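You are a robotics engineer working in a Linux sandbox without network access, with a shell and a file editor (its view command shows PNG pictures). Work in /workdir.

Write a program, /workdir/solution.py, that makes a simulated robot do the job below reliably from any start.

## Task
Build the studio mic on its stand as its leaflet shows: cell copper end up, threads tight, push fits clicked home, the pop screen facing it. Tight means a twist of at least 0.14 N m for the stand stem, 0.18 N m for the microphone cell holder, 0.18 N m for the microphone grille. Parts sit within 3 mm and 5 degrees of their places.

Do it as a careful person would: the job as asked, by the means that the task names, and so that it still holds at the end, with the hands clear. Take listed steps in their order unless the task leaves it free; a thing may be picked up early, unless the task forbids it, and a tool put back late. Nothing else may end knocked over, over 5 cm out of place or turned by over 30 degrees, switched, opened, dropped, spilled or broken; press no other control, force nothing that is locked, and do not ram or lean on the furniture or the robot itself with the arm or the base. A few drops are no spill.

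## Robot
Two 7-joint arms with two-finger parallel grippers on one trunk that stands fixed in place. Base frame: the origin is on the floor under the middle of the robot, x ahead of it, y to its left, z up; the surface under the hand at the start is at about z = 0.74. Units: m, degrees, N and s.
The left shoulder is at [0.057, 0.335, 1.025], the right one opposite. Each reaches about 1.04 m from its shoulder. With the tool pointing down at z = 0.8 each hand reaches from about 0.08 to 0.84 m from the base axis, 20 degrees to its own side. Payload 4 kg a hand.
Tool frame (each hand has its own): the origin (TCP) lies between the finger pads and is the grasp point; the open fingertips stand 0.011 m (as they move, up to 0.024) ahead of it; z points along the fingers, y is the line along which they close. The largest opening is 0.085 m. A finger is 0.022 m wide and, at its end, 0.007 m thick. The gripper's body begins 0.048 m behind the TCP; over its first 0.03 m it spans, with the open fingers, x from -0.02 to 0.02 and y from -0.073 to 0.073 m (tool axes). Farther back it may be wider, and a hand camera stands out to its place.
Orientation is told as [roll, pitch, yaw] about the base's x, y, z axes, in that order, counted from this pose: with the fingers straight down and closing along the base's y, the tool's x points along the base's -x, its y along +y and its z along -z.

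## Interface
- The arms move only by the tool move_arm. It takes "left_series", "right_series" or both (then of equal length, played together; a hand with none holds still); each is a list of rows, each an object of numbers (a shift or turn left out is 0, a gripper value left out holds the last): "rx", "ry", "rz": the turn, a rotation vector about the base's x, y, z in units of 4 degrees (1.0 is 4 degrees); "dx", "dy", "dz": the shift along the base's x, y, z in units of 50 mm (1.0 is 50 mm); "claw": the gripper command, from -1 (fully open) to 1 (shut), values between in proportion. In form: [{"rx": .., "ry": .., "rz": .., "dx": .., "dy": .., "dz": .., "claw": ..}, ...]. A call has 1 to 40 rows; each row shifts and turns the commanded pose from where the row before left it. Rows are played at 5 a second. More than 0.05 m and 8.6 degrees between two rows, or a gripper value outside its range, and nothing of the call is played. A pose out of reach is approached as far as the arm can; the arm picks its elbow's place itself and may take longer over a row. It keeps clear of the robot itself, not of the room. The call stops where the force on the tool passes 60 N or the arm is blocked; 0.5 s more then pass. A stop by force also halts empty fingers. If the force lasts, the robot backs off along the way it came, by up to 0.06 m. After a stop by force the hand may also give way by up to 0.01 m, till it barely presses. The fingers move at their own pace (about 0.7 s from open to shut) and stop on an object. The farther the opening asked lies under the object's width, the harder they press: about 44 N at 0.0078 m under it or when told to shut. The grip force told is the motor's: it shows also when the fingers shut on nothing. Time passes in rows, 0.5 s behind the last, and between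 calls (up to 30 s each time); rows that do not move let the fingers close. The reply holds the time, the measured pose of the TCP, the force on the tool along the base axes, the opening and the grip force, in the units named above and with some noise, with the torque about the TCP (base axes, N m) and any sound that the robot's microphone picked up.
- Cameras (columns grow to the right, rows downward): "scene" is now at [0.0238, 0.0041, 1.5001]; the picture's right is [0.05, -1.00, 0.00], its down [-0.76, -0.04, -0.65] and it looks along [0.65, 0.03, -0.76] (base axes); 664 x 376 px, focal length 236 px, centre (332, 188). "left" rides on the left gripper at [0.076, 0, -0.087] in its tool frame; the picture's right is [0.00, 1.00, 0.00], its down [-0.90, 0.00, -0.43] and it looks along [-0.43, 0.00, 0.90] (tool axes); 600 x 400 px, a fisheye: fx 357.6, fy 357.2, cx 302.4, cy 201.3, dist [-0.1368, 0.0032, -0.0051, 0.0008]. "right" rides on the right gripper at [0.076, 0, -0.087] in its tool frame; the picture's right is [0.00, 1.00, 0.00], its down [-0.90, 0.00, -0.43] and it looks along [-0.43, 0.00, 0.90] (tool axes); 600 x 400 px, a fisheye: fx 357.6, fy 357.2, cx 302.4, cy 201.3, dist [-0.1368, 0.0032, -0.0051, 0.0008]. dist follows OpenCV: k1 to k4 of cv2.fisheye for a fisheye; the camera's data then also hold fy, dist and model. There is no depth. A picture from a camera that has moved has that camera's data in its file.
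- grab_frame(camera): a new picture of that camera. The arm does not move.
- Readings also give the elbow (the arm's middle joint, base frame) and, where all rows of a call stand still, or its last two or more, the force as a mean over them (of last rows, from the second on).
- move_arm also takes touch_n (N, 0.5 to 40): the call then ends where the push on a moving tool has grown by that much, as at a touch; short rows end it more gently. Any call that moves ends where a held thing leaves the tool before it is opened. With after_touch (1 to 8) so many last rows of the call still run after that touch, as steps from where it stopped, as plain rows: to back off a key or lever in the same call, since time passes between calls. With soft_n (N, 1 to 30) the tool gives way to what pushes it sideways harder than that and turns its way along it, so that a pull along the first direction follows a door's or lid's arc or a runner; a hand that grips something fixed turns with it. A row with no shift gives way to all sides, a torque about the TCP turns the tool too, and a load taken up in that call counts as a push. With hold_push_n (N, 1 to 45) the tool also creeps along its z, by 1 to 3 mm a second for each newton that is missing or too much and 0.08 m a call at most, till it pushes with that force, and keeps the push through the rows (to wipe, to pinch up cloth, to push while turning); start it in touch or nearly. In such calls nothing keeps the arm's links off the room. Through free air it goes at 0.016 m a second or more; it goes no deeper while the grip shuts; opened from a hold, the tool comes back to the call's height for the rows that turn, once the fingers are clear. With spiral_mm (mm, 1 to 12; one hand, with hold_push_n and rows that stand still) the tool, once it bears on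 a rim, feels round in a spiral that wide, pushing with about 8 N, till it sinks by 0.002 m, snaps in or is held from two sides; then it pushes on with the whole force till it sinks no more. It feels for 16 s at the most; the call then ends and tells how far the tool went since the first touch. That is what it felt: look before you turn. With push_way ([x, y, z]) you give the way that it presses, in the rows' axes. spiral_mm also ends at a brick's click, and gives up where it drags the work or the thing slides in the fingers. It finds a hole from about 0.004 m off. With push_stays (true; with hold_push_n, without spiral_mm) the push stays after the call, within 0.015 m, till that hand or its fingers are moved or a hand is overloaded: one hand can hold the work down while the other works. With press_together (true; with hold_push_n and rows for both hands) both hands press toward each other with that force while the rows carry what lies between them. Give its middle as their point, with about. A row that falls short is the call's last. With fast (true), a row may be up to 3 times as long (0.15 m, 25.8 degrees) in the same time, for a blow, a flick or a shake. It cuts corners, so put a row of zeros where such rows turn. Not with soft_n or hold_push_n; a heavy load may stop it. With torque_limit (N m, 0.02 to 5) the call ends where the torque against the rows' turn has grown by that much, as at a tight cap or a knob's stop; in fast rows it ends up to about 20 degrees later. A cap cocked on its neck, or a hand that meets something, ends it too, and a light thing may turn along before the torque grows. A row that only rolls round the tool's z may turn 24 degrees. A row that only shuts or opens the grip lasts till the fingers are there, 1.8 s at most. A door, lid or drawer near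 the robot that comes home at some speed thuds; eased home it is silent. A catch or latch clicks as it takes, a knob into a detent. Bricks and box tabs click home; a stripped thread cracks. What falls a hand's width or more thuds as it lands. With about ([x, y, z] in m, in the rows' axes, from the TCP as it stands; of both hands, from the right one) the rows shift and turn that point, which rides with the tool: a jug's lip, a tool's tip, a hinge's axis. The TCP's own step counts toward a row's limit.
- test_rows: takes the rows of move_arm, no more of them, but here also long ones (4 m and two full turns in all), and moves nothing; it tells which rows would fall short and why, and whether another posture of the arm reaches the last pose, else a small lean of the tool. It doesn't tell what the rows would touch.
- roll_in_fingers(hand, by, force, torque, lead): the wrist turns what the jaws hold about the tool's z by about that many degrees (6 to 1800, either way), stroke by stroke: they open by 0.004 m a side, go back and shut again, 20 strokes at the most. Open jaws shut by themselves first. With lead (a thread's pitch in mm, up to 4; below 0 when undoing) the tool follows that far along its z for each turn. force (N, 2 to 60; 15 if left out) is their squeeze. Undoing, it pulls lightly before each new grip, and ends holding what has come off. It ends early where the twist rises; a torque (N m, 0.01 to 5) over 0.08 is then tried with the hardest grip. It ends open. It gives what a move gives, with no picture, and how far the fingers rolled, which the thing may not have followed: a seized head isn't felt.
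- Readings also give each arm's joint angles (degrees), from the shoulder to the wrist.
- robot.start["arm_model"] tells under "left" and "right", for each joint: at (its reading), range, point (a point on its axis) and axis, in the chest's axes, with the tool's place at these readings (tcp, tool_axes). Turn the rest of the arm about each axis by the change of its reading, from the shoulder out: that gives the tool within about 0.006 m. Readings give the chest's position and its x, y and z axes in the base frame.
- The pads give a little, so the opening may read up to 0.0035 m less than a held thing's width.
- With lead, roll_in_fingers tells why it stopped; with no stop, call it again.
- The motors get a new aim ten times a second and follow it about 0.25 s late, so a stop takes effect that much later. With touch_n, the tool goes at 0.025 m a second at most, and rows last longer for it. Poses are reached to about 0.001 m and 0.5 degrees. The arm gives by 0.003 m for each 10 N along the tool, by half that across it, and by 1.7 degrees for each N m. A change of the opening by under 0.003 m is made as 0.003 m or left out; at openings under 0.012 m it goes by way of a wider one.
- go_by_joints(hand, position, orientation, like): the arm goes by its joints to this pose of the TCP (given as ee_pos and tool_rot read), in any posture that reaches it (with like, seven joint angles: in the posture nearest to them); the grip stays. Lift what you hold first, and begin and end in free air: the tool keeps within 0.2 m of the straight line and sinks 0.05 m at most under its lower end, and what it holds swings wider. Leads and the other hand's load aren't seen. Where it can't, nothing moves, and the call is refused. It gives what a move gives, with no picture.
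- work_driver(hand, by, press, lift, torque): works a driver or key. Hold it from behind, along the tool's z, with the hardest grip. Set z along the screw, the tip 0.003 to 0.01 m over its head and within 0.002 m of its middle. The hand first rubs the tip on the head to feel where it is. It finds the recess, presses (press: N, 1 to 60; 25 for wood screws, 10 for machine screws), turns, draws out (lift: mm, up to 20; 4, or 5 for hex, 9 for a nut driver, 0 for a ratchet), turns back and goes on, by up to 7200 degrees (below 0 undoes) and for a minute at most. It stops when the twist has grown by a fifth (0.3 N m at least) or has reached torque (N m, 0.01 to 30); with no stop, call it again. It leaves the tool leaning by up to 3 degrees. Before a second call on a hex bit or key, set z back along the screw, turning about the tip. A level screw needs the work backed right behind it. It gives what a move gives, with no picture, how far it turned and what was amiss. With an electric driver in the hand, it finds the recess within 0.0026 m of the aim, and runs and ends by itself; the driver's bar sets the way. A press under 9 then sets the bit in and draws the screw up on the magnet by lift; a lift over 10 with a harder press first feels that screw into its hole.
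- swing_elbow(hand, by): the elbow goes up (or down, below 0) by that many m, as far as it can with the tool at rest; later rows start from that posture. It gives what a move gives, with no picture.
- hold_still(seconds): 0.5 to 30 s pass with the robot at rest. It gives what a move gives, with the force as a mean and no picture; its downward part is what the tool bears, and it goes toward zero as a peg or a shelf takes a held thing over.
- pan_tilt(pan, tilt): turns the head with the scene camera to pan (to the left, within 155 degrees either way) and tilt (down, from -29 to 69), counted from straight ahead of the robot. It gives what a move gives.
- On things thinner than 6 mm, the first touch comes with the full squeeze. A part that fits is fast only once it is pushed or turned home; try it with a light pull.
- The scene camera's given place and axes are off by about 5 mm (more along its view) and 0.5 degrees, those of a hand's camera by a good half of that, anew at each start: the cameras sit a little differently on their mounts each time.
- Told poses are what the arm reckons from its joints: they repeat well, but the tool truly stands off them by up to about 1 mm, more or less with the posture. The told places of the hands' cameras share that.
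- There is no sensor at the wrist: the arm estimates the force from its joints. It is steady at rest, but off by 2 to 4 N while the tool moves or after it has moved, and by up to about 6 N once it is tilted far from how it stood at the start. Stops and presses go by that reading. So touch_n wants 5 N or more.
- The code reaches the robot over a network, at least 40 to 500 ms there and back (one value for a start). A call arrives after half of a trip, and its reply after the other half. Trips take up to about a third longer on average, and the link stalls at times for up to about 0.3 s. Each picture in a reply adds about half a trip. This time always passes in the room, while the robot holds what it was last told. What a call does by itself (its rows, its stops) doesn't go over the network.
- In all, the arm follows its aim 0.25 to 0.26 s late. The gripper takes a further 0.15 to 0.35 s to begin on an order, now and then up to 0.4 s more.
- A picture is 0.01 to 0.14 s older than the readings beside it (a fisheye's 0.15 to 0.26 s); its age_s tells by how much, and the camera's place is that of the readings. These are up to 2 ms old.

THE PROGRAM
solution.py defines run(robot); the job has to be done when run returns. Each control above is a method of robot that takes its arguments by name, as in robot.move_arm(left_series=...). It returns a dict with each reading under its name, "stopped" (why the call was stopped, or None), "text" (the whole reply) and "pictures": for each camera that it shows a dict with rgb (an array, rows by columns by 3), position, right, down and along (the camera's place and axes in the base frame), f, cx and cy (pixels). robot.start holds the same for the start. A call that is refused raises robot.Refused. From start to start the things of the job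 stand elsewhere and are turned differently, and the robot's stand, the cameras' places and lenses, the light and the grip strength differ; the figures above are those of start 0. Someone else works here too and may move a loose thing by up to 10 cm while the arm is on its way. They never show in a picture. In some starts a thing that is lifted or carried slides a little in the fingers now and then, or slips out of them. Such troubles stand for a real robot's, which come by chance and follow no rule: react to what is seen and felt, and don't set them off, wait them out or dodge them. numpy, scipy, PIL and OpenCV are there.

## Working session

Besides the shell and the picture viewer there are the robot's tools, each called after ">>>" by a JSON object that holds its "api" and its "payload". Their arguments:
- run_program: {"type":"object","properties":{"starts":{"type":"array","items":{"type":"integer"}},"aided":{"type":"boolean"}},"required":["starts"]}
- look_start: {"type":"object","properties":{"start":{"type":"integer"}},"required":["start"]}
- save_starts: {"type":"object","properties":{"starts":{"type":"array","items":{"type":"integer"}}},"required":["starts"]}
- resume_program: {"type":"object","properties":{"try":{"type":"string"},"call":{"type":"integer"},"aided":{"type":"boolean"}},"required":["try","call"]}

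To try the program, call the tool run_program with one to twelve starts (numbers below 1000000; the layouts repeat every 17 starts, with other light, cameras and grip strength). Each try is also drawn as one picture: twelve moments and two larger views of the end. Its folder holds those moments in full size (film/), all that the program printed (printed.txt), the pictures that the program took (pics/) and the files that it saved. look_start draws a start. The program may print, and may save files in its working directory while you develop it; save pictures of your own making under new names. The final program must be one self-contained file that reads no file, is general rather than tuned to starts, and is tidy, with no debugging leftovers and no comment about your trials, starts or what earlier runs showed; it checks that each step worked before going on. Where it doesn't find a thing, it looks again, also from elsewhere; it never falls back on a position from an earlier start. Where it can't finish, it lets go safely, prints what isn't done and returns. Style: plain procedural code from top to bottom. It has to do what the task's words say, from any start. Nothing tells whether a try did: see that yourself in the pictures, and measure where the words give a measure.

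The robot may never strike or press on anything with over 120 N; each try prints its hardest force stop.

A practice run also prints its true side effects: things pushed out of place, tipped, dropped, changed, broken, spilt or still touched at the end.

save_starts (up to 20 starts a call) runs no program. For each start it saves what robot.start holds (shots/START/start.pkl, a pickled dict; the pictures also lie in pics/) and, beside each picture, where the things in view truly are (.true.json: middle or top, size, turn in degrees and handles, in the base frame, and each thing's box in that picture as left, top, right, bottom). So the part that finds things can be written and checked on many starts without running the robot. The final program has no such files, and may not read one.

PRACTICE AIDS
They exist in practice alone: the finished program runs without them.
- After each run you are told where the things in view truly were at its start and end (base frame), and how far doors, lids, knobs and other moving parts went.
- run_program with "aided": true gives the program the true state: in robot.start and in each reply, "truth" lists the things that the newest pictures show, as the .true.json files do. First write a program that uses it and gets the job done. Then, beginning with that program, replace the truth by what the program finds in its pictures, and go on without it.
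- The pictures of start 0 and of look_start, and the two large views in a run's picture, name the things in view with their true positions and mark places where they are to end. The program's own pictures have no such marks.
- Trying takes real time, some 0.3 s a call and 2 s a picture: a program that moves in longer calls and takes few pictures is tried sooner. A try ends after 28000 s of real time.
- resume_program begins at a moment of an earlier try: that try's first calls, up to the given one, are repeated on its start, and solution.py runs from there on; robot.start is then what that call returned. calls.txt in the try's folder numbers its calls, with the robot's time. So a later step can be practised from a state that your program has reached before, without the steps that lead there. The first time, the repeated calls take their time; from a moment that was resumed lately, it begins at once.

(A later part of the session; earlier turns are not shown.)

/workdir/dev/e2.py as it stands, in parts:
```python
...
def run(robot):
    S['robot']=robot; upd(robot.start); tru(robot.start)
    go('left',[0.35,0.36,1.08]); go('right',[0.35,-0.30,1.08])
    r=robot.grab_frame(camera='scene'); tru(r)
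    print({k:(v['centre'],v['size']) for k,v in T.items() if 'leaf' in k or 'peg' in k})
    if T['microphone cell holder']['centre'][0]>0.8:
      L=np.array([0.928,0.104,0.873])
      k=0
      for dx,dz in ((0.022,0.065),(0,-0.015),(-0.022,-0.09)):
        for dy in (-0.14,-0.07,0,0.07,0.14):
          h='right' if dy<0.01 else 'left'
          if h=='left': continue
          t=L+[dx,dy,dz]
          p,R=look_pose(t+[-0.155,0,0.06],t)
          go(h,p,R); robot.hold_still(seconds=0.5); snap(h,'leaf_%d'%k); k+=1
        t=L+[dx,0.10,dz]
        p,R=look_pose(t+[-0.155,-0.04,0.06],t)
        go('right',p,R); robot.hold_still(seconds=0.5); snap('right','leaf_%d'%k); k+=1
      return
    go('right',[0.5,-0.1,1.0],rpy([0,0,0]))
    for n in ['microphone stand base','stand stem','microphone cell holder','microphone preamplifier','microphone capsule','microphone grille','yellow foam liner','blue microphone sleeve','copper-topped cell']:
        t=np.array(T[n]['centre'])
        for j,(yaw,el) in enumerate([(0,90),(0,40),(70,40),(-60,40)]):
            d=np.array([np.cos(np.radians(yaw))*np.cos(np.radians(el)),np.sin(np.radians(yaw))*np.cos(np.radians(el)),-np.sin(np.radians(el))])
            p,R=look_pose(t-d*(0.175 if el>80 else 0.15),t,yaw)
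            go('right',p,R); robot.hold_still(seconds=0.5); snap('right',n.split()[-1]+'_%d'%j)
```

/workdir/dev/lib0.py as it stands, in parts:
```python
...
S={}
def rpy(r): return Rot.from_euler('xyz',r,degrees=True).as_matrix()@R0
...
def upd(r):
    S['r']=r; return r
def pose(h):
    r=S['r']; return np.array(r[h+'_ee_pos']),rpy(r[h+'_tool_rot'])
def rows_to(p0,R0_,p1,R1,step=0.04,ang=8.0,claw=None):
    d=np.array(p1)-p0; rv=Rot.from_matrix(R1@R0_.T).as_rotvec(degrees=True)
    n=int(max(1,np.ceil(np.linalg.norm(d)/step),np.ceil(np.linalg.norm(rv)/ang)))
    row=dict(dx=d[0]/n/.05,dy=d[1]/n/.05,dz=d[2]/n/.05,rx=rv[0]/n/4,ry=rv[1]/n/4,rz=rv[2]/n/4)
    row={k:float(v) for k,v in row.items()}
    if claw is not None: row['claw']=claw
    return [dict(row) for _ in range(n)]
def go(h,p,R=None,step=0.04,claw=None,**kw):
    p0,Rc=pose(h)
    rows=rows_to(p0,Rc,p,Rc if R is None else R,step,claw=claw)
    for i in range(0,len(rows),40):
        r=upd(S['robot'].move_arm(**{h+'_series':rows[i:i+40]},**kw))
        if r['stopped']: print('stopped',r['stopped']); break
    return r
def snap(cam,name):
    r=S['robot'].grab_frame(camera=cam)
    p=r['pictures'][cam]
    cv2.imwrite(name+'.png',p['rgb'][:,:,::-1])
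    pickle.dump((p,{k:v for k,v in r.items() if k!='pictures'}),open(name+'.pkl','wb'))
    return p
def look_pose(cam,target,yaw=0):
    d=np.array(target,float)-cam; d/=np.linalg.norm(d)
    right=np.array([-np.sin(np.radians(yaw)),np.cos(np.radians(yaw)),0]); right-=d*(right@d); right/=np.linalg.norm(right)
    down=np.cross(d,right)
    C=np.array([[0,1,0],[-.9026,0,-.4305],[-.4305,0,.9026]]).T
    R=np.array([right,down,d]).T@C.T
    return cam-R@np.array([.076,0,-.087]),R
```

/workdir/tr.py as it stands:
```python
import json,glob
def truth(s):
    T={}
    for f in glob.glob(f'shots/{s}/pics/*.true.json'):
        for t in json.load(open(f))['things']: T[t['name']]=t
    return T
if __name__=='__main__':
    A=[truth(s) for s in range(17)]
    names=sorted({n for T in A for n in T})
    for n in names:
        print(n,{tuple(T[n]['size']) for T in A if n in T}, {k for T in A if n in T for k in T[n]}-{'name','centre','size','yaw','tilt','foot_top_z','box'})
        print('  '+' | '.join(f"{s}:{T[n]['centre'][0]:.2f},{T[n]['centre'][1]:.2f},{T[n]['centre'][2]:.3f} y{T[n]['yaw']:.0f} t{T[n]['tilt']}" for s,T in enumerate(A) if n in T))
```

>>> {"api": "save_starts", "payload": {"starts": [17,18,19,32,34,1000,1001,50003]}}

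```text
shots/17: start.pkl, pics/000_scene.true.json, pics/000_right.true.json, pics/000_left.true.json
shots/18: start.pkl, pics/000_scene.true.json, pics/000_right.true.json, pics/000_left.true.json
shots/19: start.pkl, pics/000_scene.true.json, pics/000_right.true.json, pics/000_left.true.json
shots/32: start.pkl, pics/000_scene.true.json, pics/000_right.true.json, pics/000_left.true.json
shots/34: start.pkl, pics/000_scene.true.json, pics/000_right.true.json, pics/000_left.true.json
shots/1000: start.pkl, pics/000_scene.true.json, pics/000_right.true.json, pics/000_left.true.json
shots/1001: start.pkl, pics/000_scene.true.json, pics/000_right.true.json, pics/000_left.true.json
shots/50003: start.pkl, pics/000_scene.true.json, pics/000_right.true.json, pics/000_left.true.json
```

```bash
cd /workdir; python3 -c "
from tr import truth
import pickle,numpy as np
for s in [0,17,34,1,18,2,19,15,32,1001,14,1000,6,50003]:
    T=truth(s); d=pickle.load(open(f'shots/{s}/start.pkl','rb'))
    p=d['pictures']
    print(s,s%17,T['microphone stand base']['centre'],T['microphone cell holder']['centre'],d['left_ee_pos'],d['right_ee_pos'],d['left_tool_rot'],d['head pan, tilt'],p['scene']['f'],p['left']['f'],p['right']['f'])
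for s in range(17):
    d=pickle.load(open(f'shots/{s}/start.pkl','rb')); p=d['pictures']
    print(s,d['chest position'],d['left_joint angles'],d['right_joint angles'],p['left']['f'],p['left']['cx'],p['left']['dist'][0],p['scene']['position'])
p,r=pickle.load(open('runs/004_start9/base_1.pkl','rb'))
print(r['truth'][:2] if isinstance(r['truth'],list) else r['truth'])
"
```

```text
0 0 [0.561, 0.104, 0.755] [0.861, 0.36, 0.761] [0.4359, 0.3234, 1.0824] [0.3756, -0.0135, 1.0837] [0.0, 0.2, 0.1] [2.9, 49.3] 236.4 357.6 357.6
17 0 [0.562, 0.104, 0.755] [0.861, 0.359, 0.761] [0.497, 0.4591, 1.0554] [0.373, -0.0491, 1.0917] [0.0, 0.0, 0.0] [3.8, 49.2] 308.3 357.6 357.6
34 0 [0.561, 0.104, 0.755] [0.861, 0.36, 0.761] [0.4283, 0.3344, 1.0653] [0.4496, -0.0956, 1.1247] [0.0, 0.0, 0.1] [6.6, 48.8] 257.7 357.6 357.6
1 1 [0.696, 0.018, 0.755] [0.699, -0.175, 0.761] [0.398, 0.2304, 1.1078] [0.358, -0.1136, 1.1452] [0.0, -0.1, 0.0] [1.9, 54.9] 275.0 357.6 357.6
18 1 [0.696, 0.018, 0.755] [0.699, -0.174, 0.761] [0.4596, 0.2901, 1.0621] [0.3696, -0.0711, 1.1368] [0.0, 0.0, 0.1] [10.0, 53.6] 226.9 357.6 357.6
2 2 [0.624, 0.016, 0.755] [0.522, 0.007, 0.761] [0.4047, 0.2176, 1.1254] [0.445, -0.1166, 1.1055] [0.0, 0.0, 0.0] [1.5, 51.0] 285.9 357.6 357.6
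19 2 [0.624, 0.016, 0.755] [0.522, 0.007, 0.761] [0.4454, 0.3108, 1.1168] [0.4366, -0.1429, 1.0616] [0.1, 0.1, 0.0] [-4.2, 52.8] 278.8 357.6 357.6
15 15 [0.59, 0.06, 0.755] [0.419, -0.013, 0.761] [0.4011, 0.2262, 1.1386] [0.4951, -0.2241, 1.0619] [0.1, 0.0, 0.0] [1.8, 51.0] 249.0 357.6 357.6
32 15 [0.59, 0.06, 0.755] [0.419, -0.012, 0.761] [0.4093, 0.21, 1.1429] [0.4311, -0.162, 1.0673] [0.0, 0.0, 0.1] [-5.5, 53.0] 227.4 357.6 357.6
1001 15 [0.59, 0.06, 0.755] [0.419, -0.012, 0.761] [0.3903, 0.2425, 1.1186] [0.4318, -0.1576, 1.0961] [0.0, 0.0, 0.0] [2.5, 50.7] 294.8 357.6 357.6
14 14 [0.637, 0.02, 0.755] [0.337, 0.087, 0.761] [0.4176, 0.193, 1.1045] [0.489, -0.2377, 1.0658] [-0.1, -0.1, 0.0] [-3.3, 56.5] 265.3 357.6 357.6
1000 14 [0.637, 0.02, 0.755] [0.337, 0.087, 0.761] [0.4321, 0.1576, 1.0844] [0.4415, -0.1288, 1.0557] [0.0, 0.0, -0.1] [-2.2, 55.7] 277.6 357.6 357.6
6 6 [0.651, 0.081, 0.755] [0.613, 0.232, 0.761] [0.4729, 0.3869, 1.0559] [0.4469, -0.1059, 1.0721] [0.0, -0.1, 0.0] [5.3, 50.2] 226.6 357.6 357.6
50003 6 [0.651, 0.081, 0.755] [0.613, 0.232, 0.761] [0.4626, 0.2851, 1.088] [0.4488, -0.0991, 1.0503] [0.0, 0.0, 0.0] [7.7, 50.8] 274.9 357.6 357.6
0 [-0.0001, 0.0001, 1.0249] [-29.1, 12.1, -37.3, 88.8, 7.3, 81.8, 171.3] [45.2, 18.5, 0.5, 77.0, -0.1, 84.4, 135.4] 357.6 302.4 -0.1368 [0.0238 0.0041 1.5001]
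1 [0.0002, -0.0, 1.025] [-12.1, 7.2, -32.5, 88.7, 3.9, 85.2, 159.5] [24.9, 7.8, -13.0, 80.0, 1.8, 92.2, 142.2] 357.6 302.4 -0.1368 [0.0182 0.0024 1.4927]
2 [0.0002, -0.0001, 1.0249] [-0.6, 7.8, -21.7, 84.1, 2.9, 88.7, 159.0] [10.8, 19.7, -27.2, 73.8, 8.9, 88.6, 143.1] 357.6 302.4 -0.1368 [0.0223 0.0021 1.4978]
3 [-0.0001, -0.0, 1.025] [-1.1, 10.4, -26.7, 76.4, 4.6, 94.2, 155.1] [8.5, 22.9, -32.6, 81.1, 12.3, 79.6, 138.8] 357.6 302.4 -0.1368 [0.0202 0.002  1.4951]
4 [0.0, -0.0, 1.0249] [-4.1, 16.1, -37.4, 84.7, 9.8, 82.4, 146.5] [-17.4, 26.6, -49.5, 80.1, 20.2, 82.4, 148.3] 357.6 302.4 -0.1368 [0.0203 0.006  1.4954]
5 [0.0001, 0.0, 1.0247] [-0.3, 10.9, -25.9, 84.6, 4.8, 85.5, 154.3] [9.1, 20.2, -30.7, 70.9, 10.2, 91.4, 142.1] 357.6 302.4 -0.1368 [0.0208 0.009  1.4965]
6 [-0.0001, -0.0002, 1.0249] [37.5, 23.2, 66.9, 88.7, -21.4, 82.3, -149.4] [12.3, 21.0, -26.3, 78.1, 9.1, 83.0, 141.9] 357.6 302.4 -0.1368 [0.0227 0.0072 1.4989]
7 [0.0001, 0.0001, 1.0248] [-24.0, 18.5, -42.4, 87.3, 12.6, 79.1, 160.6] [17.0, 22.1, -21.9, 77.7, 8.2, 81.7, 141.5] 357.6 302.4 -0.1368 [0.0213 0.0132 1.4979]
8 [-0.0001, -0.0, 1.0248] [-24.4, 23.2, -51.7, 81.6, 18.1, 83.7, 153.0] [-35.2, 22.3, -78.8, 84.0, 21.8, 91.3, 137.8] 357.6 302.4 -0.1368 [ 0.0203 -0.0081  1.4957]
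9 [0.0, 0.0001, 1.0247] [42.0, 13.8, 65.1, 79.3, -12.6, 94.6, -158.6] [36.8, 12.0, -3.5, 73.7, 0.7, 94.3, 140.0] 357.6 302.4 -0.1368 [ 0.0176 -0.009   1.4926]
10 [-0.0001, -0.0, 1.0248] [58.1, 21.7, 79.5, 85.4, -21.2, 90.4, -159.5] [-3.2, 14.3, -35.7, 74.6, 8.3, 93.6, 149.0] 357.6 302.4 -0.1368 [0.0225 0.0056 1.4984]
11 [0.0, 0.0002, 1.0248] [-0.8, 8.7, -22.9, 88.3, 3.4, 83.7, 157.8] [3.6, 18.9, -33.8, 79.3, 10.4, 84.7, 143.0] 357.6 302.4 -0.1368 [0.0217 0.0078 1.4976]
12 [-0.0, 0.0001, 1.0248] [-7.8, 16.5, -23.1, 81.3, 6.4, 83.5, 164.8] [4.5, 17.9, -31.5, 78.5, 9.2, 86.2, 144.8] 357.6 302.4 -0.1368 [ 0.0193 -0.0088  1.4945]
13 [-0.0, -0.0, 1.0248] [-22.5, 28.8, -58.5, 79.7, 24.3, 84.8, 145.1] [12.4, 19.2, -24.9, 71.6, 7.9, 90.8, 144.2] 357.6 302.4 -0.1368 [0.0189 0.0116 1.4945]
14 [-0.0001, -0.0001, 1.0246] [-14.4, 13.9, -45.7, 84.2, 9.9, 85.9, 148.9] [-20.5, 25.2, -51.0, 80.1, 19.5, 83.8, 150.1] 357.6 302.4 -0.1368 [ 0.0163 -0.0041  1.4906]
15 [-0.0001, -0.0001, 1.0248] [-39.3, 19.8, -79.7, 81.9, 19.6, 94.2, 141.7] [-21.7, 29.4, -58.8, 78.9, 24.9, 85.3, 144.2] 357.6 302.4 -0.1368 [0.0223 0.0025 1.4978]
16 [-0.0, -0.0002, 1.0248] [-19.6, 23.1, -63.5, 85.4, 20.6, 84.2, 135.8] [-11.2, 13.9, -43.3, 78.2, 9.4, 91.5, 149.0] 357.6 302.4 -0.1368 [0.0213 0.0025 1.4967]
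[{'name': 'microphone stand base', 'centre': [0.633, -0.026, 0.755], 'size': [0.124, 0.124, 0.031], 'yaw': -1.0, 'tilt': 0, 'foot_top_z': [0.74, 0.771]}, {'name': 'brass spacer', 'centre': [0.46, 0.22, 0.744], 'size': [0.03, 0.03, 0.008], 'yaw': 22.0, 'tilt': 0, 'foot_top_z': [0.74, 0.748]}]
```

```bash
cd /workdir; cat > dev/vis0.py <<'E'
import numpy as np, cv2, pickle
from scipy.spatial.transform import Rotation as Rot
from scipy.optimize import least_squares
def mkview(p,mount=np.zeros(7)):
    A=np.array([p['right'],p['down'],p['along']]).T
    u,_,vt=np.linalg.svd(A); A=u@vt
    im=cv2.GaussianBlur(p['rgb'].astype(np.float32),(0,0),0.7)
    return dict(pos=np.array(p['position'],float),axes=A,f=np.array([p['f'],p.get('fy',p['f'])]),c=np.array([p['cx'],p['cy']]),dist=p.get('dist'),log=np.log(im+12),rgb=p['rgb'],mount=mount)
def cam(v,m=None):
    m=v['mount'] if m is None else m
    return v['pos']+v['axes']@m[:3]*1e-3, v['axes']@Rot.from_rotvec(m[3:6],degrees=True).as_matrix()
def project(v,P,m=None):
    m=v['mount'] if m is None else m
    o,A=cam(v,m); q=(P-o)@A
    r=np.hypot(q[...,0],q[...,1])+1e-12; th=np.arctan2(r,q[...,2]); k=v['dist']; t2=th*th
    td=np.tan(th) if k is None else th*(1+t2*(k[0]+t2*(k[1]+t2*(k[2]+t2*k[3]))))
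    return q[...,:2]*(td/r)[...,None]*v['f']*(1+m[6]/100)+v['c']
def frame(a):
    a=np.array(a,float); a/=np.linalg.norm(a)
    x=np.cross([0,1,0] if abs(a[2])>.9 else [0,0,1],a); x/=np.linalg.norm(x)
    return np.array([x,np.cross(a,x),a]).T
def hidden(rings,o,P,eps=0.4):
    d=o-P; d/=np.linalg.norm(d,axis=1)[:,None]
    t=np.r_[np.arange(0.5,10,0.5),np.arange(10,130,1.5)]
    Q=P[:,None]+d[:,None]*t[None,:,None]; r=np.hypot(Q[...,0],Q[...,1]); z=Q[...,2]
    h=np.zeros(len(P),bool)
    for z0,z1,ro,ri in rings: h|=((z>z0+eps*.5)&(z<z1-eps*.5)&(r<ro-eps)&((r>ri+eps)|(ri==0))).any(1)
    return h
def edge_pts(rings,o):
    P=[];T=[]
    for z0,z1,ro,ri in rings:
        for r in (ro,ri):
            if r==0: continue
            a=np.linspace(0,2*np.pi,48,endpoint=False)
            for z in (z0,z1):
                P.append(np.c_[r*np.cos(a),r*np.sin(a),a*0+z]); T.append(np.c_[-np.sin(a),np.cos(a),a*0])
        D=np.hypot(o[0],o[1]); a0=np.arctan2(o[1],o[0]); da=np.arccos(min(1,ro/D))
        for a in (a0+da,a0-da):
            z=z0+(z1-z0)*np.linspace(.1,.9,12)
            P.append(np.c_[z*0+ro*np.cos(a),z*0+ro*np.sin(a),z]); T.append(np.c_[z*0,z*0,z*0+(D>ro)])
    return np.vstack(P),np.vstack(T)
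def search(v,uv,n,w):
    s=np.arange(-w-1,w+1.01,0.5)
    q=(uv[:,None]+n[:,None]*s[None,:,None]).astype(np.float32)
    pr=cv2.remap(v['log'],q[...,0],q[...,1],cv2.INTER_CUBIC,borderMode=cv2.BORDER_REPLICATE)
    g=np.linalg.norm(pr[:,2:]-pr[:,:-2],axis=2); s=s[1:-1]
    pk=(g[:,1:-1]>=g[:,2:])&(g[:,1:-1]>g[:,:-2])
    sc=np.where(pk,g[:,1:-1]*np.exp(-.5*(s[1:-1]/w*1.3)**2),0); i=sc.argmax(1)+1; k=np.arange(len(i))
    a,b,c=g[k,i-1],g[k,i],g[k,i+1]
    return s[i]+0.5*np.clip(.5*(a-c)/np.minimum(a-2*b+c,-1e-6),-1,1), np.where(sc.max(1)>0,b,0)
E
cat > dev/geo.py <<'E'
import sys; sys.path.insert(0,'/workdir/dev'); sys.path.insert(0,'/workdir')
from vis0 import *
from tr import truth
T={k.split()[-1]:v for k,v in truth(9).items()}
M={'base':([62,18,20,60,3.7,31],lambda q:[(0,q[1],q[0],0),(q[1],q[2],q[3],0),(q[2],q[5],q[4],0)]),
'stem':([13,12,24,3.5,48,4.5],lambda q:[(0,q[1],q[0],q[5]),(q[1],q[2],q[0],0),(q[2],q[4],q[3],0)]),
'holder':([21,11,18,18,24,10.5,60,4.5,7.7],lambda q:[(0,q[1],q[0],q[7]),(q[1],q[2],q[0],0),(q[2],q[4],q[3],0),(q[4],q[6],q[5],q[8])]),
'preamplifier':([18,6,21,12,16.5,28,14.5,30,2.7,37],lambda q:[(0,q[1],q[0],0),(q[1],q[3],q[2],0),(q[3],q[5],q[4],0),(q[7]-.01,q[7],q[6],0),(q[7],q[9],q[8],0)]),
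'capsule':([12,8,12.5,22],lambda q:[(0,q[1],q[0],0),(q[1],q[3],q[2],0)]),
'grille':([21,6,42,47],lambda q:[(0,q[1],q[0],0),(q[1],q[2],q[0],0),(q[2],q[3],q[0],0)]),
'liner':([16,29],lambda q:[(0,q[1],q[0],0)]),
'sleeve':([21,66,18.5],lambda q:[(0,q[1],q[0],q[2])]),
'cell':([7.1,34,49],lambda q:[(0,q[1],q[0],0),(q[1],q[2],q[0],0)])}
V={n:[mkview(pickle.load(open(f'runs/004_start9/{n}_{j}.pkl','rb'))[0]) for j in range(4)] for n in M}
x0=[np.zeros(7)]; sig=[np.array([3,3,3,.3,.3,.3,.5])]; off={}
k=7
for n in M:
    off[n]=k; q=M[n][0]; x0.append(np.r_[0,0,0,0,q]); sig.append(np.r_[2,2,.5,2,np.ones(len(q))*1.5]); k+=4+len(q)
x0=np.concatenate(x0); sig=np.concatenate(sig); x=x0.copy()
def place(n,x):
    y=x[off[n]:off[n]+4+len(M[n][0])]; t=T[n]; yw=np.radians(t['yaw']+y[3])
    a=np.array([0,0,1.]) if t['tilt']==0 else np.array([np.cos(yw),np.sin(yw),0])
    if n=='sleeve': a=np.array([-np.sin(yw),np.cos(yw),0])
    return np.array(t['centre'])+y[:3]*1e-3-a*t['size'][2]/2,frame(a),M[n][1](y[4:])
for it,w in enumerate([10,7,5,3,2.5,2,2,2]):
    O=[]
    for n in M:
        c,F,rings=place(n,x)
        for v in V[n]:
            o=(cam(v,x[:7])[0]-c)@F*1e3; P,Tn=edge_pts(rings,o)
            uv=project(v,c+P@F.T*1e-3,x[:7]); t=project(v,c+(P+Tn*.1)@F.T*1e-3,x[:7])-uv
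            ok=~hidden(rings,o,P)&(np.abs(Tn).sum(1)>0)&(uv>10).all(1)&(uv<[590,390]).all(1)
            if ok.sum()<5: continue
            nn=np.c_[t[:,1],-t[:,0]][ok]; nn/=np.linalg.norm(nn,axis=1)[:,None]
            s,g=search(v,uv[ok],nn,w)
            O.append((n,v,ok,uv[ok]+nn*s[:,None],nn,np.clip((g-.05)/.15,0,1),uv[ok]))
    def res(x):
        R=[(x-x0)/sig*.5*(1 if it>2 else np.where(sig==1.5,30,1))]
        for n,v,ok,tg,nn,wt,_ in O:
            c,F,rings=place(n,x); o=(cam(v,x[:7])[0]-c)@F*1e3; P,_=edge_pts(rings,o)
            R.append(((project(v,c+P[ok]@F.T*1e-3,x[:7])-tg)*nn).sum(1)*wt)
        return np.concatenate(R)
    r0=res(x); J=np.array([(res(x+np.eye(len(x))[i]*.01)-r0)/.01 for i in range(len(x))]).T
    d=np.zeros(len(x))
    for _ in range(8):
        r=r0+J@d; W=1/(1+(r/(w/5))**2); W[:len(x)]=1
        d=-np.linalg.solve(J.T@(J*W[:,None]),J.T@(W*r0))
    x+=d; print(w,np.median(np.abs(r[len(x):][r0[len(x):]!=0])).round(3),x[:7].round(2))
for n in M: print(n,x[off[n]:off[n]+4].round(1),x[off[n]+4:off[n]+4+len(M[n][0])].round(1))
tiles={}
for n,v,ok,tg,nn,wt,uv in O:
    c=(uv.min(0)+uv.max(0))/2; h=(uv.max(0)-uv.min(0)).max()*.6; s=160/h
    im=cv2.warpAffine(v['rgb'][:,:,::-1].copy(),np.array([[s,0,160-s*c[0]],[0,s,160-s*c[1]]]),(320,320),flags=cv2.INTER_CUBIC)
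    for p in (uv-c)*s+160: cv2.circle(im,tuple(np.round(p).astype(int)),1,(0,0,255),-1)
    tiles[n]=tiles.get(n,[])+[im]
L=[tiles[n][-3] for n in M]+[tiles['holder'][-1]]
cv2.imwrite('v/a.png',np.vstack([np.hstack(L[:5]),np.hstack(L[5:])]))
E
time python3 dev/geo.py
```

```text
10 0.862 [ 0.43  0.49 -2.2   0.12 -0.12  0.11 -2.33]
7 0.702 [ 0.61  1.4  -2.7   0.4  -0.15  0.17 -2.31]
5 0.597 [ 0.81  1.72 -2.59  0.49 -0.22  0.14 -2.39]
3 0.408 [ 0.48  1.36 -3.81  0.38 -0.08  0.1  -1.19]
2.5 0.384 [ 0.37  1.76 -4.62  0.5  -0.04  0.07 -0.72]
2 0.36 [ 0.3   1.96 -4.74  0.56 -0.02  0.06 -0.69]
2 0.363 [ 0.31  1.91 -4.6   0.54 -0.02  0.06 -0.79]
2 0.358 [ 0.28  2.01 -4.71  0.58 -0.01  0.06 -0.72]
base [-0.7  0.4 -1.1  0. ] [61.5 12.8 14.3 61.6  3.5 28.2]
stem [-0.3  1.  -1.6  0.3] [12.6 10.6 21.6  3.7 47.2  4.1]
holder [-1.2  1.3 -1.8 -0.1] [21.1 11.1 17.2 18.4 24.1 10.2 59.   3.2  7.5]
preamplifier [-0.5  0.1 -0.3  0. ] [17.7  4.  20.7 10.3 16.1 27.1 14.1 28.9  2.6 34.6]
capsule [-0.2  1.2 -1.8  0. ] [12.   9.3 12.1 21.8]
grille [-0.6  1.2 -0.9  0. ] [20.8  8.6 41.8 46.9]
liner [-0.6  0.4 -0.5  0. ] [15.8 28. ]
sleeve [-0.8 -0.1 -1.6  1.9] [20.5 65.5 18.6]
cell [-0.8  0.5 -1.1  0. ] [ 6.7 32.8 47.7]
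real	0m12.835s
user	0m13.587s
sys	0m0.288s
```

View /workdir/v/a.png

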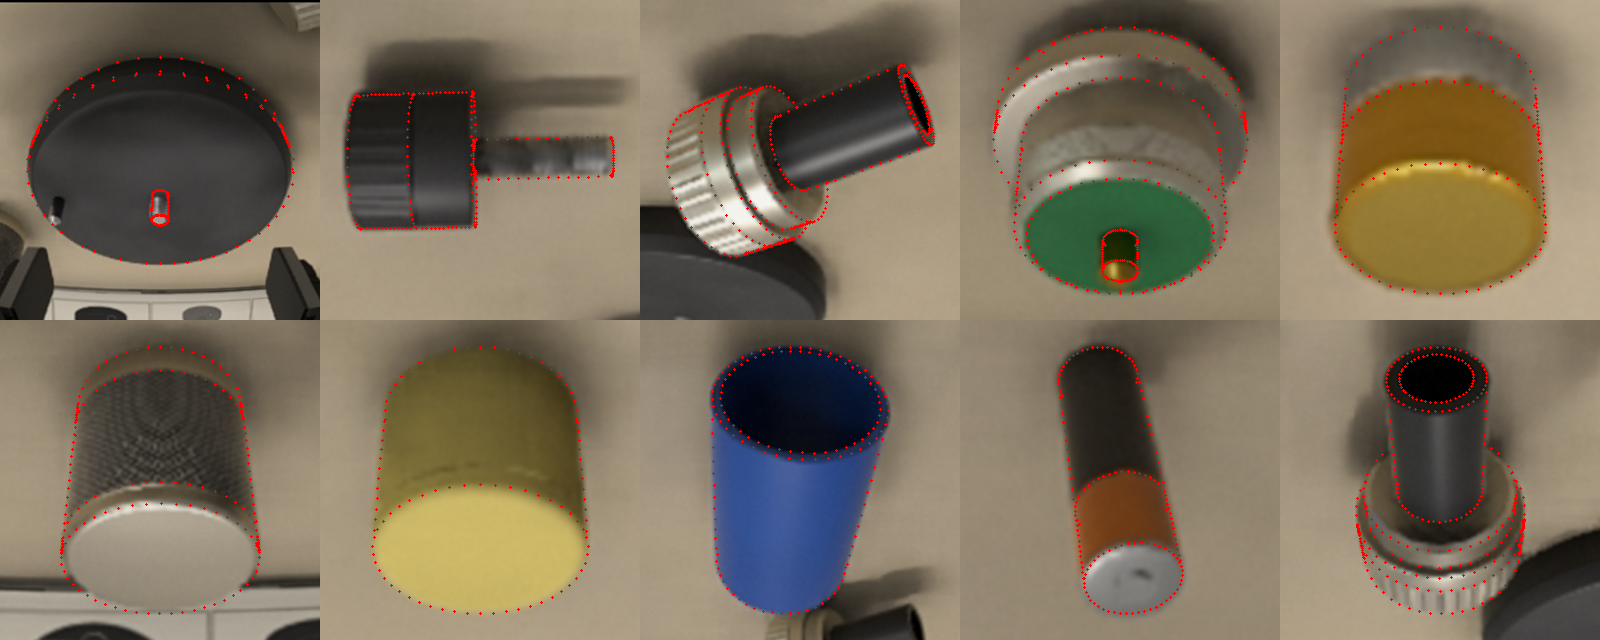

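```bash
cd /workdir; cat >> dev/lib0.py <<'E'
T={}
def tru(r):
    for x in r.get('truth') or []: T[x['name'].split()[-1]]=x
def brief(tag,h,r=None):
    r=r or S['r']
    std=('time_s','left_','right_','chest','head','left joints','right joints')
    extra=[l for l in r['text'].splitlines() if not l.startswith(std)]
    print(tag,'t',r['time_s'],'p',r[h+'_ee_pos'],r[h+'_tool_rot'],'F',r[h+'_wrist_force'],'M',r[h+'_moment'],'w',r[h+'_gripper_width'],r[h+'_grip_force'],'|',r['stopped'],extra)
def claw(w): return float(np.clip(1-2*w/0.085,-1,1))
def grip(h,w): return upd(S['robot'].move_arm(**{h+'_series':[{'claw':claw(w)}]}))
def rel(h,d,**kw):
    p,R=pose(h); return go(h,p+d,R,**kw)
E
cat > dev/e3.py <<'E'
def run(robot):
    S['robot']=robot; upd(robot.start); tru(robot.start)
    r=robot.test_rows(right_series=[{'dx':4},{'dx':6},{'rz':30}]); print({k:v for k,v in r.items() if k not in('truth',)})
    r=robot.test_rows(right_series=[{'dx':1},{'rz':-30}]); print(r['text'])
    r=robot.test_rows(right_series=[{'dx':1},{'rz':30}]); print(r['text'])
    go('right',[0.45,-0.3,1.05]); go('left',[0.45,0.15,0.90])
    for k,(yaw,w) in enumerate([(0,.085),(90,.085),(90,.045),(90,0)]):
        go('left',[0.45,0.15,0.90],rpy([0,0,yaw*-1])); grip('left',w); brief('L','left'); print(S['r']['left_joint angles'])
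        p,R=look_pose(np.array([0.45,-0.15,0.98]),[0.45,0.15,0.98],90)
        p,R=look_pose(np.array([0.45,-0.15,0.98]),[0.45,0.15,0.95],-90)
        if k==0: go('right',[0.45,-0.3,1.05],rpy([0,0,-90]))
        go('right',p,R); robot.hold_still(seconds=0.5); snap('right','g%d'%k)
    print(S['r']['right_joint angles'])
    go('left',[0.40,0.33,1.1]); 
    b=np.array(T['base']['centre'])
    go('right',[b[0],b[1],0.9],rpy([0,0,-90])); grip('right',0.03)
    go('right',[b[0],b[1],0.80]); grip('right',0); 
    rel('right',[0,0,-0.03],touch_n=5,step=0.002); brief('stud top','right')
    rel('right',[0,0,0.01]); grip('right',0.025)
    rel('right',[0,0,-0.03],touch_n=5,step=0.002); brief('base top','right')
    rel('right',[0,0,0.004]); grip('right',0); brief('grip','right')
    upd(robot.hold_still(seconds=1)); brief('still','right')
    rel('right',[0,0,0.005]); upd(robot.hold_still(seconds=1)); brief('lifted','right')
    rel('right',[-0.06,-0.08,0],step=0.01); brief('moved','right')
    rel('right',[0,0,-0.01],touch_n=8,step=0.002); brief('down','right')
    grip('right',0.03); rel('right',[0,0,0.15])
    snap('scene','sc')
E
cat dev/lib0.py dev/e3.py > solution.py
```

```text
(no output)
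```

>>> {"api": "run_program", "payload": {"starts": [9], "aided": true}}

```text
start 9: the program ran to its end; ended at 71 s after 45 calls; force stops 0; side effects: none; picture: runs/006_start9/film.png
truly, at the start (base frame, m): microphone stand base middle [0.633, -0.026, 0.755], turned -1.0 degrees; brass spacer middle [0.46, 0.22, 0.744], turned 22.0 degrees; orange rubber damper middle [0.498, -0.276, 0.744], turned -159.0 degrees; copper-topped cell middle [0.491, 0.274, 0.765], turned 49.0 degrees; red trim ring middle [0.399, 0.209, 0.744], turned 169.0 degrees; yellow foam liner middle [0.46, -0.105, 0.754], turned -75.0 degrees; stand stem middle [0.487, 0.151, 0.753], turned 92.0 degrees; microphone cell holder middle [0.513, 0.028, 0.761], turned 121.0 degrees; blue microphone sleeve middle [0.411, 0.004, 0.761], turned -97.0 degrees; microphone preamplifier middle [0.592, 0.194, 0.759], turned -7.0 degrees; microphone capsule middle [0.661, -0.262, 0.751], turned -111.0 degrees; microphone grille middle [0.681, -0.132, 0.763], turned -80.0 degrees; pop screen middle [0.707, 0.227, 0.855], turned -94.0 degrees
truly, at the end (base frame, m): microphone stand base middle [0.573, -0.103, 0.755], turned -1.0 degrees; brass spacer middle [0.46, 0.22, 0.744], turned 22.0 degrees; orange rubber damper middle [0.498, -0.276, 0.744], turned -159.0 degrees; copper-topped cell middle [0.491, 0.274, 0.765], turned 49.0 degrees; red trim ring middle [0.399, 0.209, 0.744], turned 169.0 degrees; yellow foam liner middle [0.46, -0.105, 0.754], turned -75.0 degrees; stand stem middle [0.487, 0.151, 0.753], turned 92.0 degrees; microphone cell holder middle [0.513, 0.028, 0.761], turned 121.0 degrees; blue microphone sleeve middle [0.411, 0.004,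 0.761], turned -97.0 degrees; microphone preamplifier middle [0.592, 0.194, 0.759], turned -7.0 degrees; microphone capsule middle [0.661, -0.262, 0.751], turned -111.0 degrees; microphone grille middle [0.681, -0.132, 0.763], turned -80.0 degrees; pop screen middle [0.707, 0.227, 0.855], turned -94.0 degrees; microphone leaflet middle [0.856, 0.008, 0.873], turned -89.0 degrees; orange tray middle [0.677, -0.35, 0.754], turned -90.0 degrees; brass thumb nut middle [0.595, -0.463, 0.895], turned -90.0 degrees
[-0.12, 0.05, -0.02] w 0.0851 0.1 | None []
[66.7, 38.9, 66.8, 104.1, -39.7, 64.5, -165.9]
L t 21.2 p [0.4497, 0.1501, 0.9001] [0.0, 0.0, -90.0] F [-1.4, 1.1, -0.6] M [-0.11, -0.09, 0.01] w 0.0851 0.1 | None []
[53.6, 29.6, 42.0, 103.7, -23.5, 55.7, -91.7]
L t 26.6 p [0.4507, 0.1501, 0.9004] [0.0, 0.0, -90.0] F [-0.8, 1.9, -0.9] M [-0.24, -0.08, -0.04] w 0.0452 0.1 | None []
[53.5, 29.7, 42.0, 103.5, -23.6, 55.8, -91.7]
L t 32.2 p [0.4494, 0.1501, 0.9003] [0.0, 0.0, -90.0] F [0.1, -0.2, -0.8] M [0.05, 0.1, -0.08] w 0.0 28.2 | None []
[53.6, 29.6, 42.0, 103.7, -23.5, 55.7, -91.7]
[-29.3, 85.1, -39.4, 108.0, -69.0, 69.7, 175.1]
stopped stopped in row 8 (right hand): the force on the tool changed by as much as was asked; the commanded pose now lies on the row's line, as far along as the tool got
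stud top t 48.4 p [0.6325, -0.026, 0.7909] [-0.1, 0.0, -89.9] F [-0.6, 0.9, 1.6] M [-0.07, -0.05, -0.03] w 0.0 28.5 | stopped in row 8 (right hand): the force on the tool changed by as much as was asked; the commanded pose now lies on the row's line, as far along as the tool got ["stopped in row 8 (right hand): the force on the tool changed by as much as was asked; the commanded pose now lies on the row's line, as far along as the tool got"]
stopped stopped in row 13 (right hand): the force on the tool changed by as much as was asked; the commanded pose now lies on the row's line, as far along as the tool got
base top t 54.4 p [0.633, -0.0257, 0.7808] [-0.1, 0.0, -89.9] F [0.1, 0.8, 2.3] M [-0.07, 0.05, -0.06] w 0.0247 0.1 | stopped in row 13 (right hand): the force on the tool changed by as much as was asked; the commanded pose now lies on the row's line, as far along as the tool got ["stopped in row 13 (right hand): the force on the tool changed by as much as was asked; the commanded pose now lies on the row's line, as far along as the tool got"]
grip t 57.1 p [0.6326, -0.026, 0.7849] [-0.1, 0.0, -89.9] F [-0.6, 0.9, 0.1] M [-0.14, -0.08, -0.19] w 0.0076 37.0 | None []
still t 58.9 p [0.6326, -0.026, 0.7849] [-0.1, 0.0, -89.9] F [-0.3, 0.9, 0.2] M [-0.08, 0.03, -0.19] w 0.0076 36.7 | None []
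lifted t 61.7 p [0.6325, -0.026, 0.7849] [-0.1, 0.0, -89.9] F [2.7, 2.6, -7.9] M [-0.05, -0.13, -0.18] w 0.0076 36.7 | None []
moved t 64.5 p [0.5717, -0.1068, 0.7843] [-0.3, -0.1, -89.9] F [0.4, -0.2, -12.2] M [0.02, 0.09, -0.06] w 0.0076 37.1 | None []
down t 66.5 p [0.5728, -0.1068, 0.7829] [-0.1, -0.1, -89.9] F [-4.2, -3.8, -0.3] M [-0.01, 0.07, 0.0] w 0.0076 36.7 | None []
```

```bash
cd /workdir; head -c 1800 runs/006_start9/printed.txt; python3 -c "
import cv2,numpy as np,sys,pickle
sys.path.insert(0,'dev')
from vis0 import *
from lib0 import rpy
L=[]
for k in range(4):
    p,r=pickle.load(open(f'runs/006_start9/g{k}.pkl','rb')); v=mkview(p)
    R=rpy(r['left_tool_rot']); o=np.array(r['left_ee_pos'])
    a,b=np.meshgrid(np.arange(-130,130,.6),np.arange(-260,40,.6))
    P=o+(a[...,None]*R[:,0 if k==0 else 1]+b[...,None]*R[:,2])*1e-3
    uv=project(v,P).astype(np.float32); im=cv2.remap(p['rgb'][:,:,::-1].copy(),uv[...,0],uv[...,1],cv2.INTER_CUBIC); im=(255*(im/255.)**.6).astype(np.uint8)
    for x in range(-120,130,20):
      for z in range(-260,40,20): cv2.circle(im,(int((x+130)/.6),int((z+260)/.6)),2 if x==0 or z%100==0 else 1,(0,0,255),-1)
    L.append(im)
cv2.imwrite('v/a.png',np.hstack(L))
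"
```

```text
{'stopped': None, 'text': 'right hand would fall short: row 2, 3 (row 2: joint 6 at its end (1 is at the shoulder); short by 0.281 m and 0.0 degrees; no clear posture reaches the last pose from here)', 'right hand would fall short': 'row 2, 3 (row 2: joint 6 at its end (1 is at the shoulder); short by 0.281 m and 0.0 degrees; no clear posture reaches the last pose from here)', 'pictures': {}}
every row is in reach
right hand would fall short: row 2 (row 2: joint 6, 7 at its end (1 is at the shoulder); short by 0.002 m and 45.0 degrees; another posture of the arm reaches the last pose)
L t 7.9 p [0.45, 0.1503, 0.9004] [0.0, 0.0, 0.0] F [-0.1, 0.6, -0.8] M [-0.12, 0.05, -0.02] w 0.0851 0.1 | None []
[66.7, 38.9, 66.8, 104.1, -39.7, 64.5, -165.9]
L t 21.2 p [0.4497, 0.1501, 0.9001] [0.0, 0.0, -90.0] F [-1.4, 1.1, -0.6] M [-0.11, -0.09, 0.01] w 0.0851 0.1 | None []
[53.6, 29.6, 42.0, 103.7, -23.5, 55.7, -91.7]
L t 26.6 p [0.4507, 0.1501, 0.9004] [0.0, 0.0, -90.0] F [-0.8, 1.9, -0.9] M [-0.24, -0.08, -0.04] w 0.0452 0.1 | None []
[53.5, 29.7, 42.0, 103.5, -23.6, 55.8, -91.7]
L t 32.2 p [0.4494, 0.1501, 0.9003] [0.0, 0.0, -90.0] F [0.1, -0.2, -0.8] M [0.05, 0.1, -0.08] w 0.0 28.2 | None []
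[53.6, 29.6, 42.0, 103.7, -23.5, 55.7, -91.7]
[-29.3, 85.1, -39.4, 108.0, -69.0, 69.7, 175.1]
stopped stopped in row 8 (right hand): the force on the tool changed by as much as was asked; the commanded pose now lies on the row's line, as far along as the tool got
stud top t 48.4 p [0.6325, -0.026, 0.7909] [-0.1, 0.0, -89.9] F [-0.6, 0.9, 1.6] M [-0.07, -0.05, -0.03] w 0.0 28.5 | stopped in row 8 (right hand): the force on the tool changed by as much as was asked; the commanded pose now lies on the row's line, as far along as the tool got ["stopped in row 8 (right hand): the force on the tooTraceback (most recent call last):
  File "<string>", line 9, in <module>
    R=rpy(r['left_tool_rot']); o=np.array(r['left_ee_pos'])
          ~^^^^^^^^^^^^^^^^^
KeyError: 'left_tool_rot'
```

View /workdir/v/a.png

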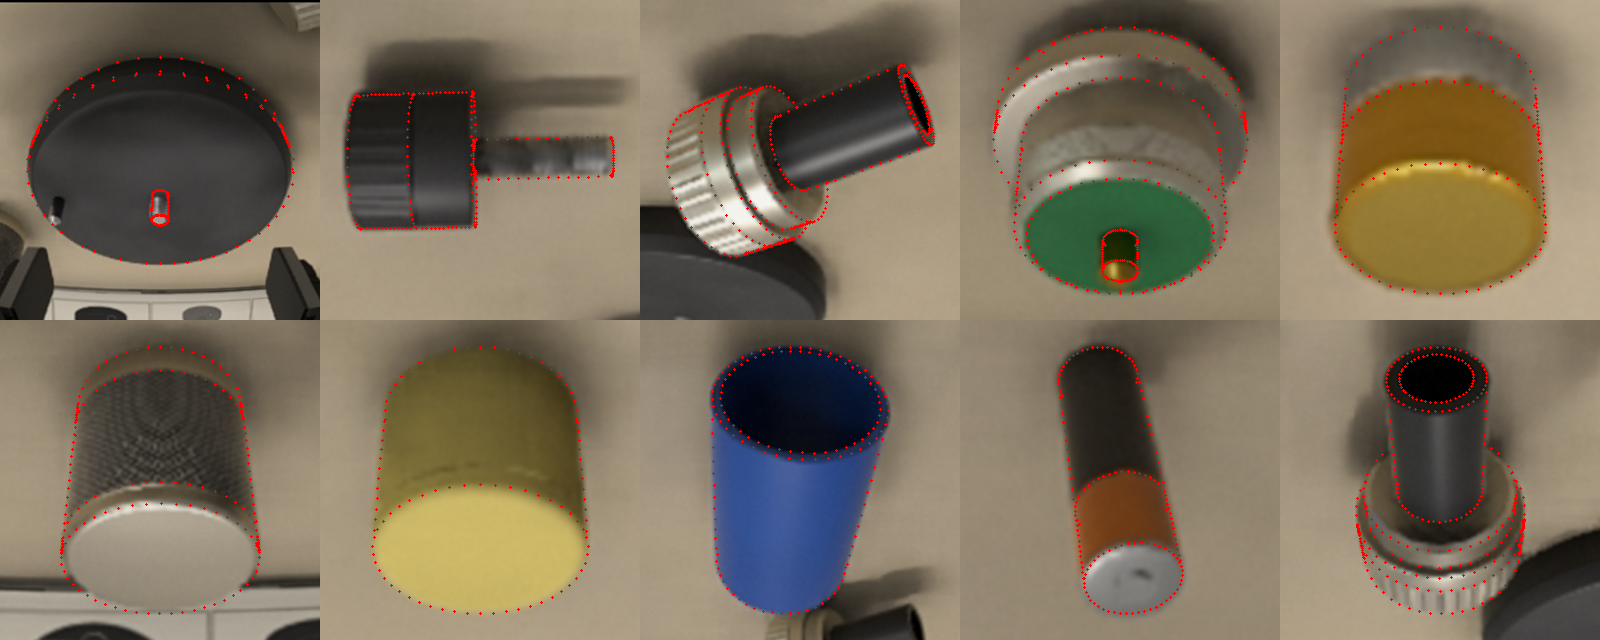

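```bash
cd /workdir; python3 -c "
import cv2,numpy as np,sys,pickle
sys.path.insert(0,'dev')
from vis0 import *
from lib0 import rpy
L=[]
for k in range(4):
    p,r=pickle.load(open(f'runs/006_start9/g{k}.pkl','rb')); v=mkview(p)
    R=rpy([0,0,0 if k==0 else -90]); o=np.array([.45,.15,.9])
    a,b=np.meshgrid(np.arange(-130,130,.6),np.arange(-260,40,.6))
    P=o+(a[...,None]*R[:,0 if k==0 else 1]+b[...,None]*R[:,2])*1e-3
    uv=project(v,P).astype(np.float32); im=cv2.remap(p['rgb'][:,:,::-1].copy(),uv[...,0],uv[...,1],cv2.INTER_CUBIC); im=(255*(im/255.)**.6).astype(np.uint8)
    for x in range(-120,130,20):
      for z in range(-260,40,20): cv2.circle(im,(int((x+130)/.6),int((z+260)/.6)),2 if x==0 or z%100==0 else 1,(0,0,255),-1)
    L.append(im)
cv2.imwrite('v/a.png',np.hstack(L))
"
```

```text
(no output)
```

View /workdir/v/a.png

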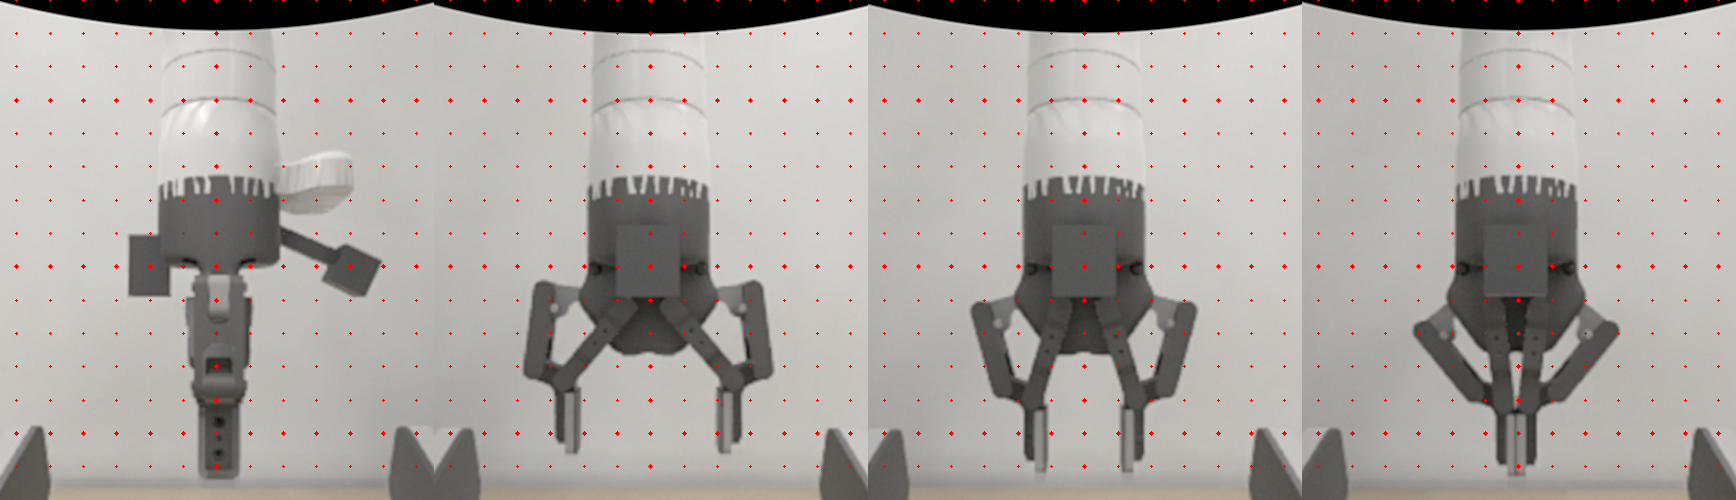

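```bash
cd /workdir; cat >> dev/lib0.py <<'E'
SH={'left':np.array([.06,.33,1.025]),'right':np.array([.06,-.33,1.025])}
UP=np.array([0,0,1.])
def wrap(a): return (a+180)%360-180
def rotz(a): return Rot.from_euler('z',a,degrees=True).as_matrix()
def split(R):
    ax=np.cross(-UP,R[:,2]); s=np.linalg.norm(ax); lean=ax/max(s,1e-9)*np.degrees(np.arctan2(s,-R[2,2]))
    V=Rot.from_rotvec(-lean,degrees=True).as_matrix()@R
    return lean,np.degrees(np.arctan2(V[1,0],V[0,0]))
def join(lean,head): return Rot.from_rotvec(lean,degrees=True).as_matrix()@rotz(head)@np.diag([1.,-1,-1])
def down(head): return join(np.zeros(3),head)
def az(h,p): d=p-SH[h]; return np.degrees(np.arctan2(d[1],d[0]))
def mv(h,p,R=None,step=0.04,**kw):
    p=np.array(p,float); p0,Ra=pose(h); R=Ra if R is None else R
    l0,h0=split(Ra); l1,h1=split(R)
    j7=S['r'][h+'_joint angles'][6]*(1 if h=='right' else -1)
    h0=az(h,p0)+j7+wrap(h0-az(h,p0)-j7); h1=az(h,p)+wrap(h1-az(h,p))
    if abs(wrap(h1-h0))<3: h1=h0+wrap(h1-h0)
    n=int(np.ceil(max(.01,np.linalg.norm(p-p0)/step,(abs(h1-h0)+np.linalg.norm(l1-l0))/8.3)))
    rows=[]
    for i in range(n):
        f=(i+1)/n; Rb=join(l0+(l1-l0)*f,h0+(h1-h0)*f)
        rows+=rows_to(p0,Ra,p0+(p-p0)/n,Rb,1,20); Ra=Rb
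    for i in range(0,n,40):
        r=upd(S['robot'].move_arm(**{h+'_series':rows[i:i+40]},**kw))
        if r['stopped']: break
    return r
def shift(h,d,step=0.04,**kw):
    return upd(S['robot'].move_arm(**{h+'_series':rows_to(np.zeros(3),np.eye(3),np.array(d,float),np.eye(3),step)},**kw))
def brief(tag,h,r=None):
    r=r or S['r']
    std=('time_s','left_','right_','chest','head','left joints','right joints')
    extra=[l.replace("; the commanded pose now lies on the row's line, as far along as the tool got",'') for l in r['text'].splitlines() if not l.startswith(std)]
    print(tag,r['time_s'],r[h+'_ee_pos'],r[h+'_tool_rot'],'F',r[h+'_wrist_force'],'Mz',r[h+'_moment'][2],'w',r[h+'_gripper_width'],r[h+'_grip_force'],*extra)
def jt(h): print('   q',np.round(S['r'][h+'_joint angles']).astype(int),S['r'][h+'_elbow'])
def tip(w): return 0.0235-0.0125*(max(w-0.02,0)/0.065)**2.2
def tt(n):
    tru(S['robot'].grab_frame(camera='scene')); print('   truth',n,T[n]['centre'],T[n]['yaw'],T[n]['tilt'],T[n]['foot_top_z'])
E
cat > dev/e4.py <<'E'
def run(robot):
    S['robot']=robot; upd(robot.start); tru(robot.start); h='left'
    mv('right',[0.42,-0.3,1.05],down(90)); jt('right')
    c=np.array(T['stem']['centre']); yw=T['stem']['yaw']; a=rotz(yw)[:,0]
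    g=c-a*0.012
    R=join(np.cross(UP,a)*30,yw)
    print(R.round(2))
    p=g-R[:,2]*0.017
    mv(h,p+[0,0,0.12],R); jt(h); grip(h,0.05)
    for i in range(3): upd(robot.hold_still(seconds=0.5)); brief('settle',h)
    for d in (0.0003,0.0003,-0.0003,-0.0003,-0.001,0,0.001): shift(h,[d,d,0]); brief('step %g'%d,h)
    mv(h,p,R); grip(h,0); brief('grip',h); snap(h,'inhand')
    shift(h,[0,0,0.1])
    spot=np.array([0.36,0.10,0.74]); u=rotz(-90)[:,0]
    R2=join(-np.cross(UP,u)*60,-90); p2=spot+[0,0,0.012]-R2[:,2]*0.017
    mv(h,p2+[0,0,0.1],R2); jt(h); brief('turned',h)
    mv(h,p2+[0,0,0.008],R2); shift(h,[0,0,-0.014],step=0.002,touch_n=5); brief('put',h); jt(h)
    grip(h,0.06); shift(h,[0,0,0.1]); tt('stem')
    c=np.array(T['stem']['centre']); p=np.array([c[0],c[1],0.74+0.004+0.0235])
    mv(h,p+[0,0,0.08],down(-60)); jt(h); mv(h,p,down(-60)); grip(h,0); brief('g1',h); grip(h,0.04)
    mv(h,p,down(30)); grip(h,0); brief('g2',h); snap(h,'inhand2')
    shift(h,[0,0,0.08])
    b=np.array(T['base']['centre']); q=np.array([b[0],b[1],p[2]+0.028+0.006])
    mv(h,q+[0,0,0.05],down(30)); mv(h,q,down(30)); brief('above',h); snap(h,'above')
    shift(h,[0,0,-0.02],step=0.002,touch_n=5); brief('touch',h)
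    upd(robot.move_arm(left_series=[{}]*5,hold_push_n=8,spiral_mm=4)); brief('spiral',h); tt('stem')
    upd(robot.roll_in_fingers(hand=h,by=720,force=20,torque=0.2,lead=1.25)); brief('roll',h); jt(h); tt('stem')
    upd(robot.roll_in_fingers(hand=h,by=720,force=20,torque=0.2,lead=1.25)); brief('roll',h); tt('stem')
    upd(robot.roll_in_fingers(hand=h,by=720,force=20,torque=0.2,lead=1.25)); brief('roll',h); tt('stem')
    snap(h,'after'); shift(h,[0,0,0.1]);
E
cat dev/lib0.py dev/e4.py > solution.py
```

```text
(no output)
```

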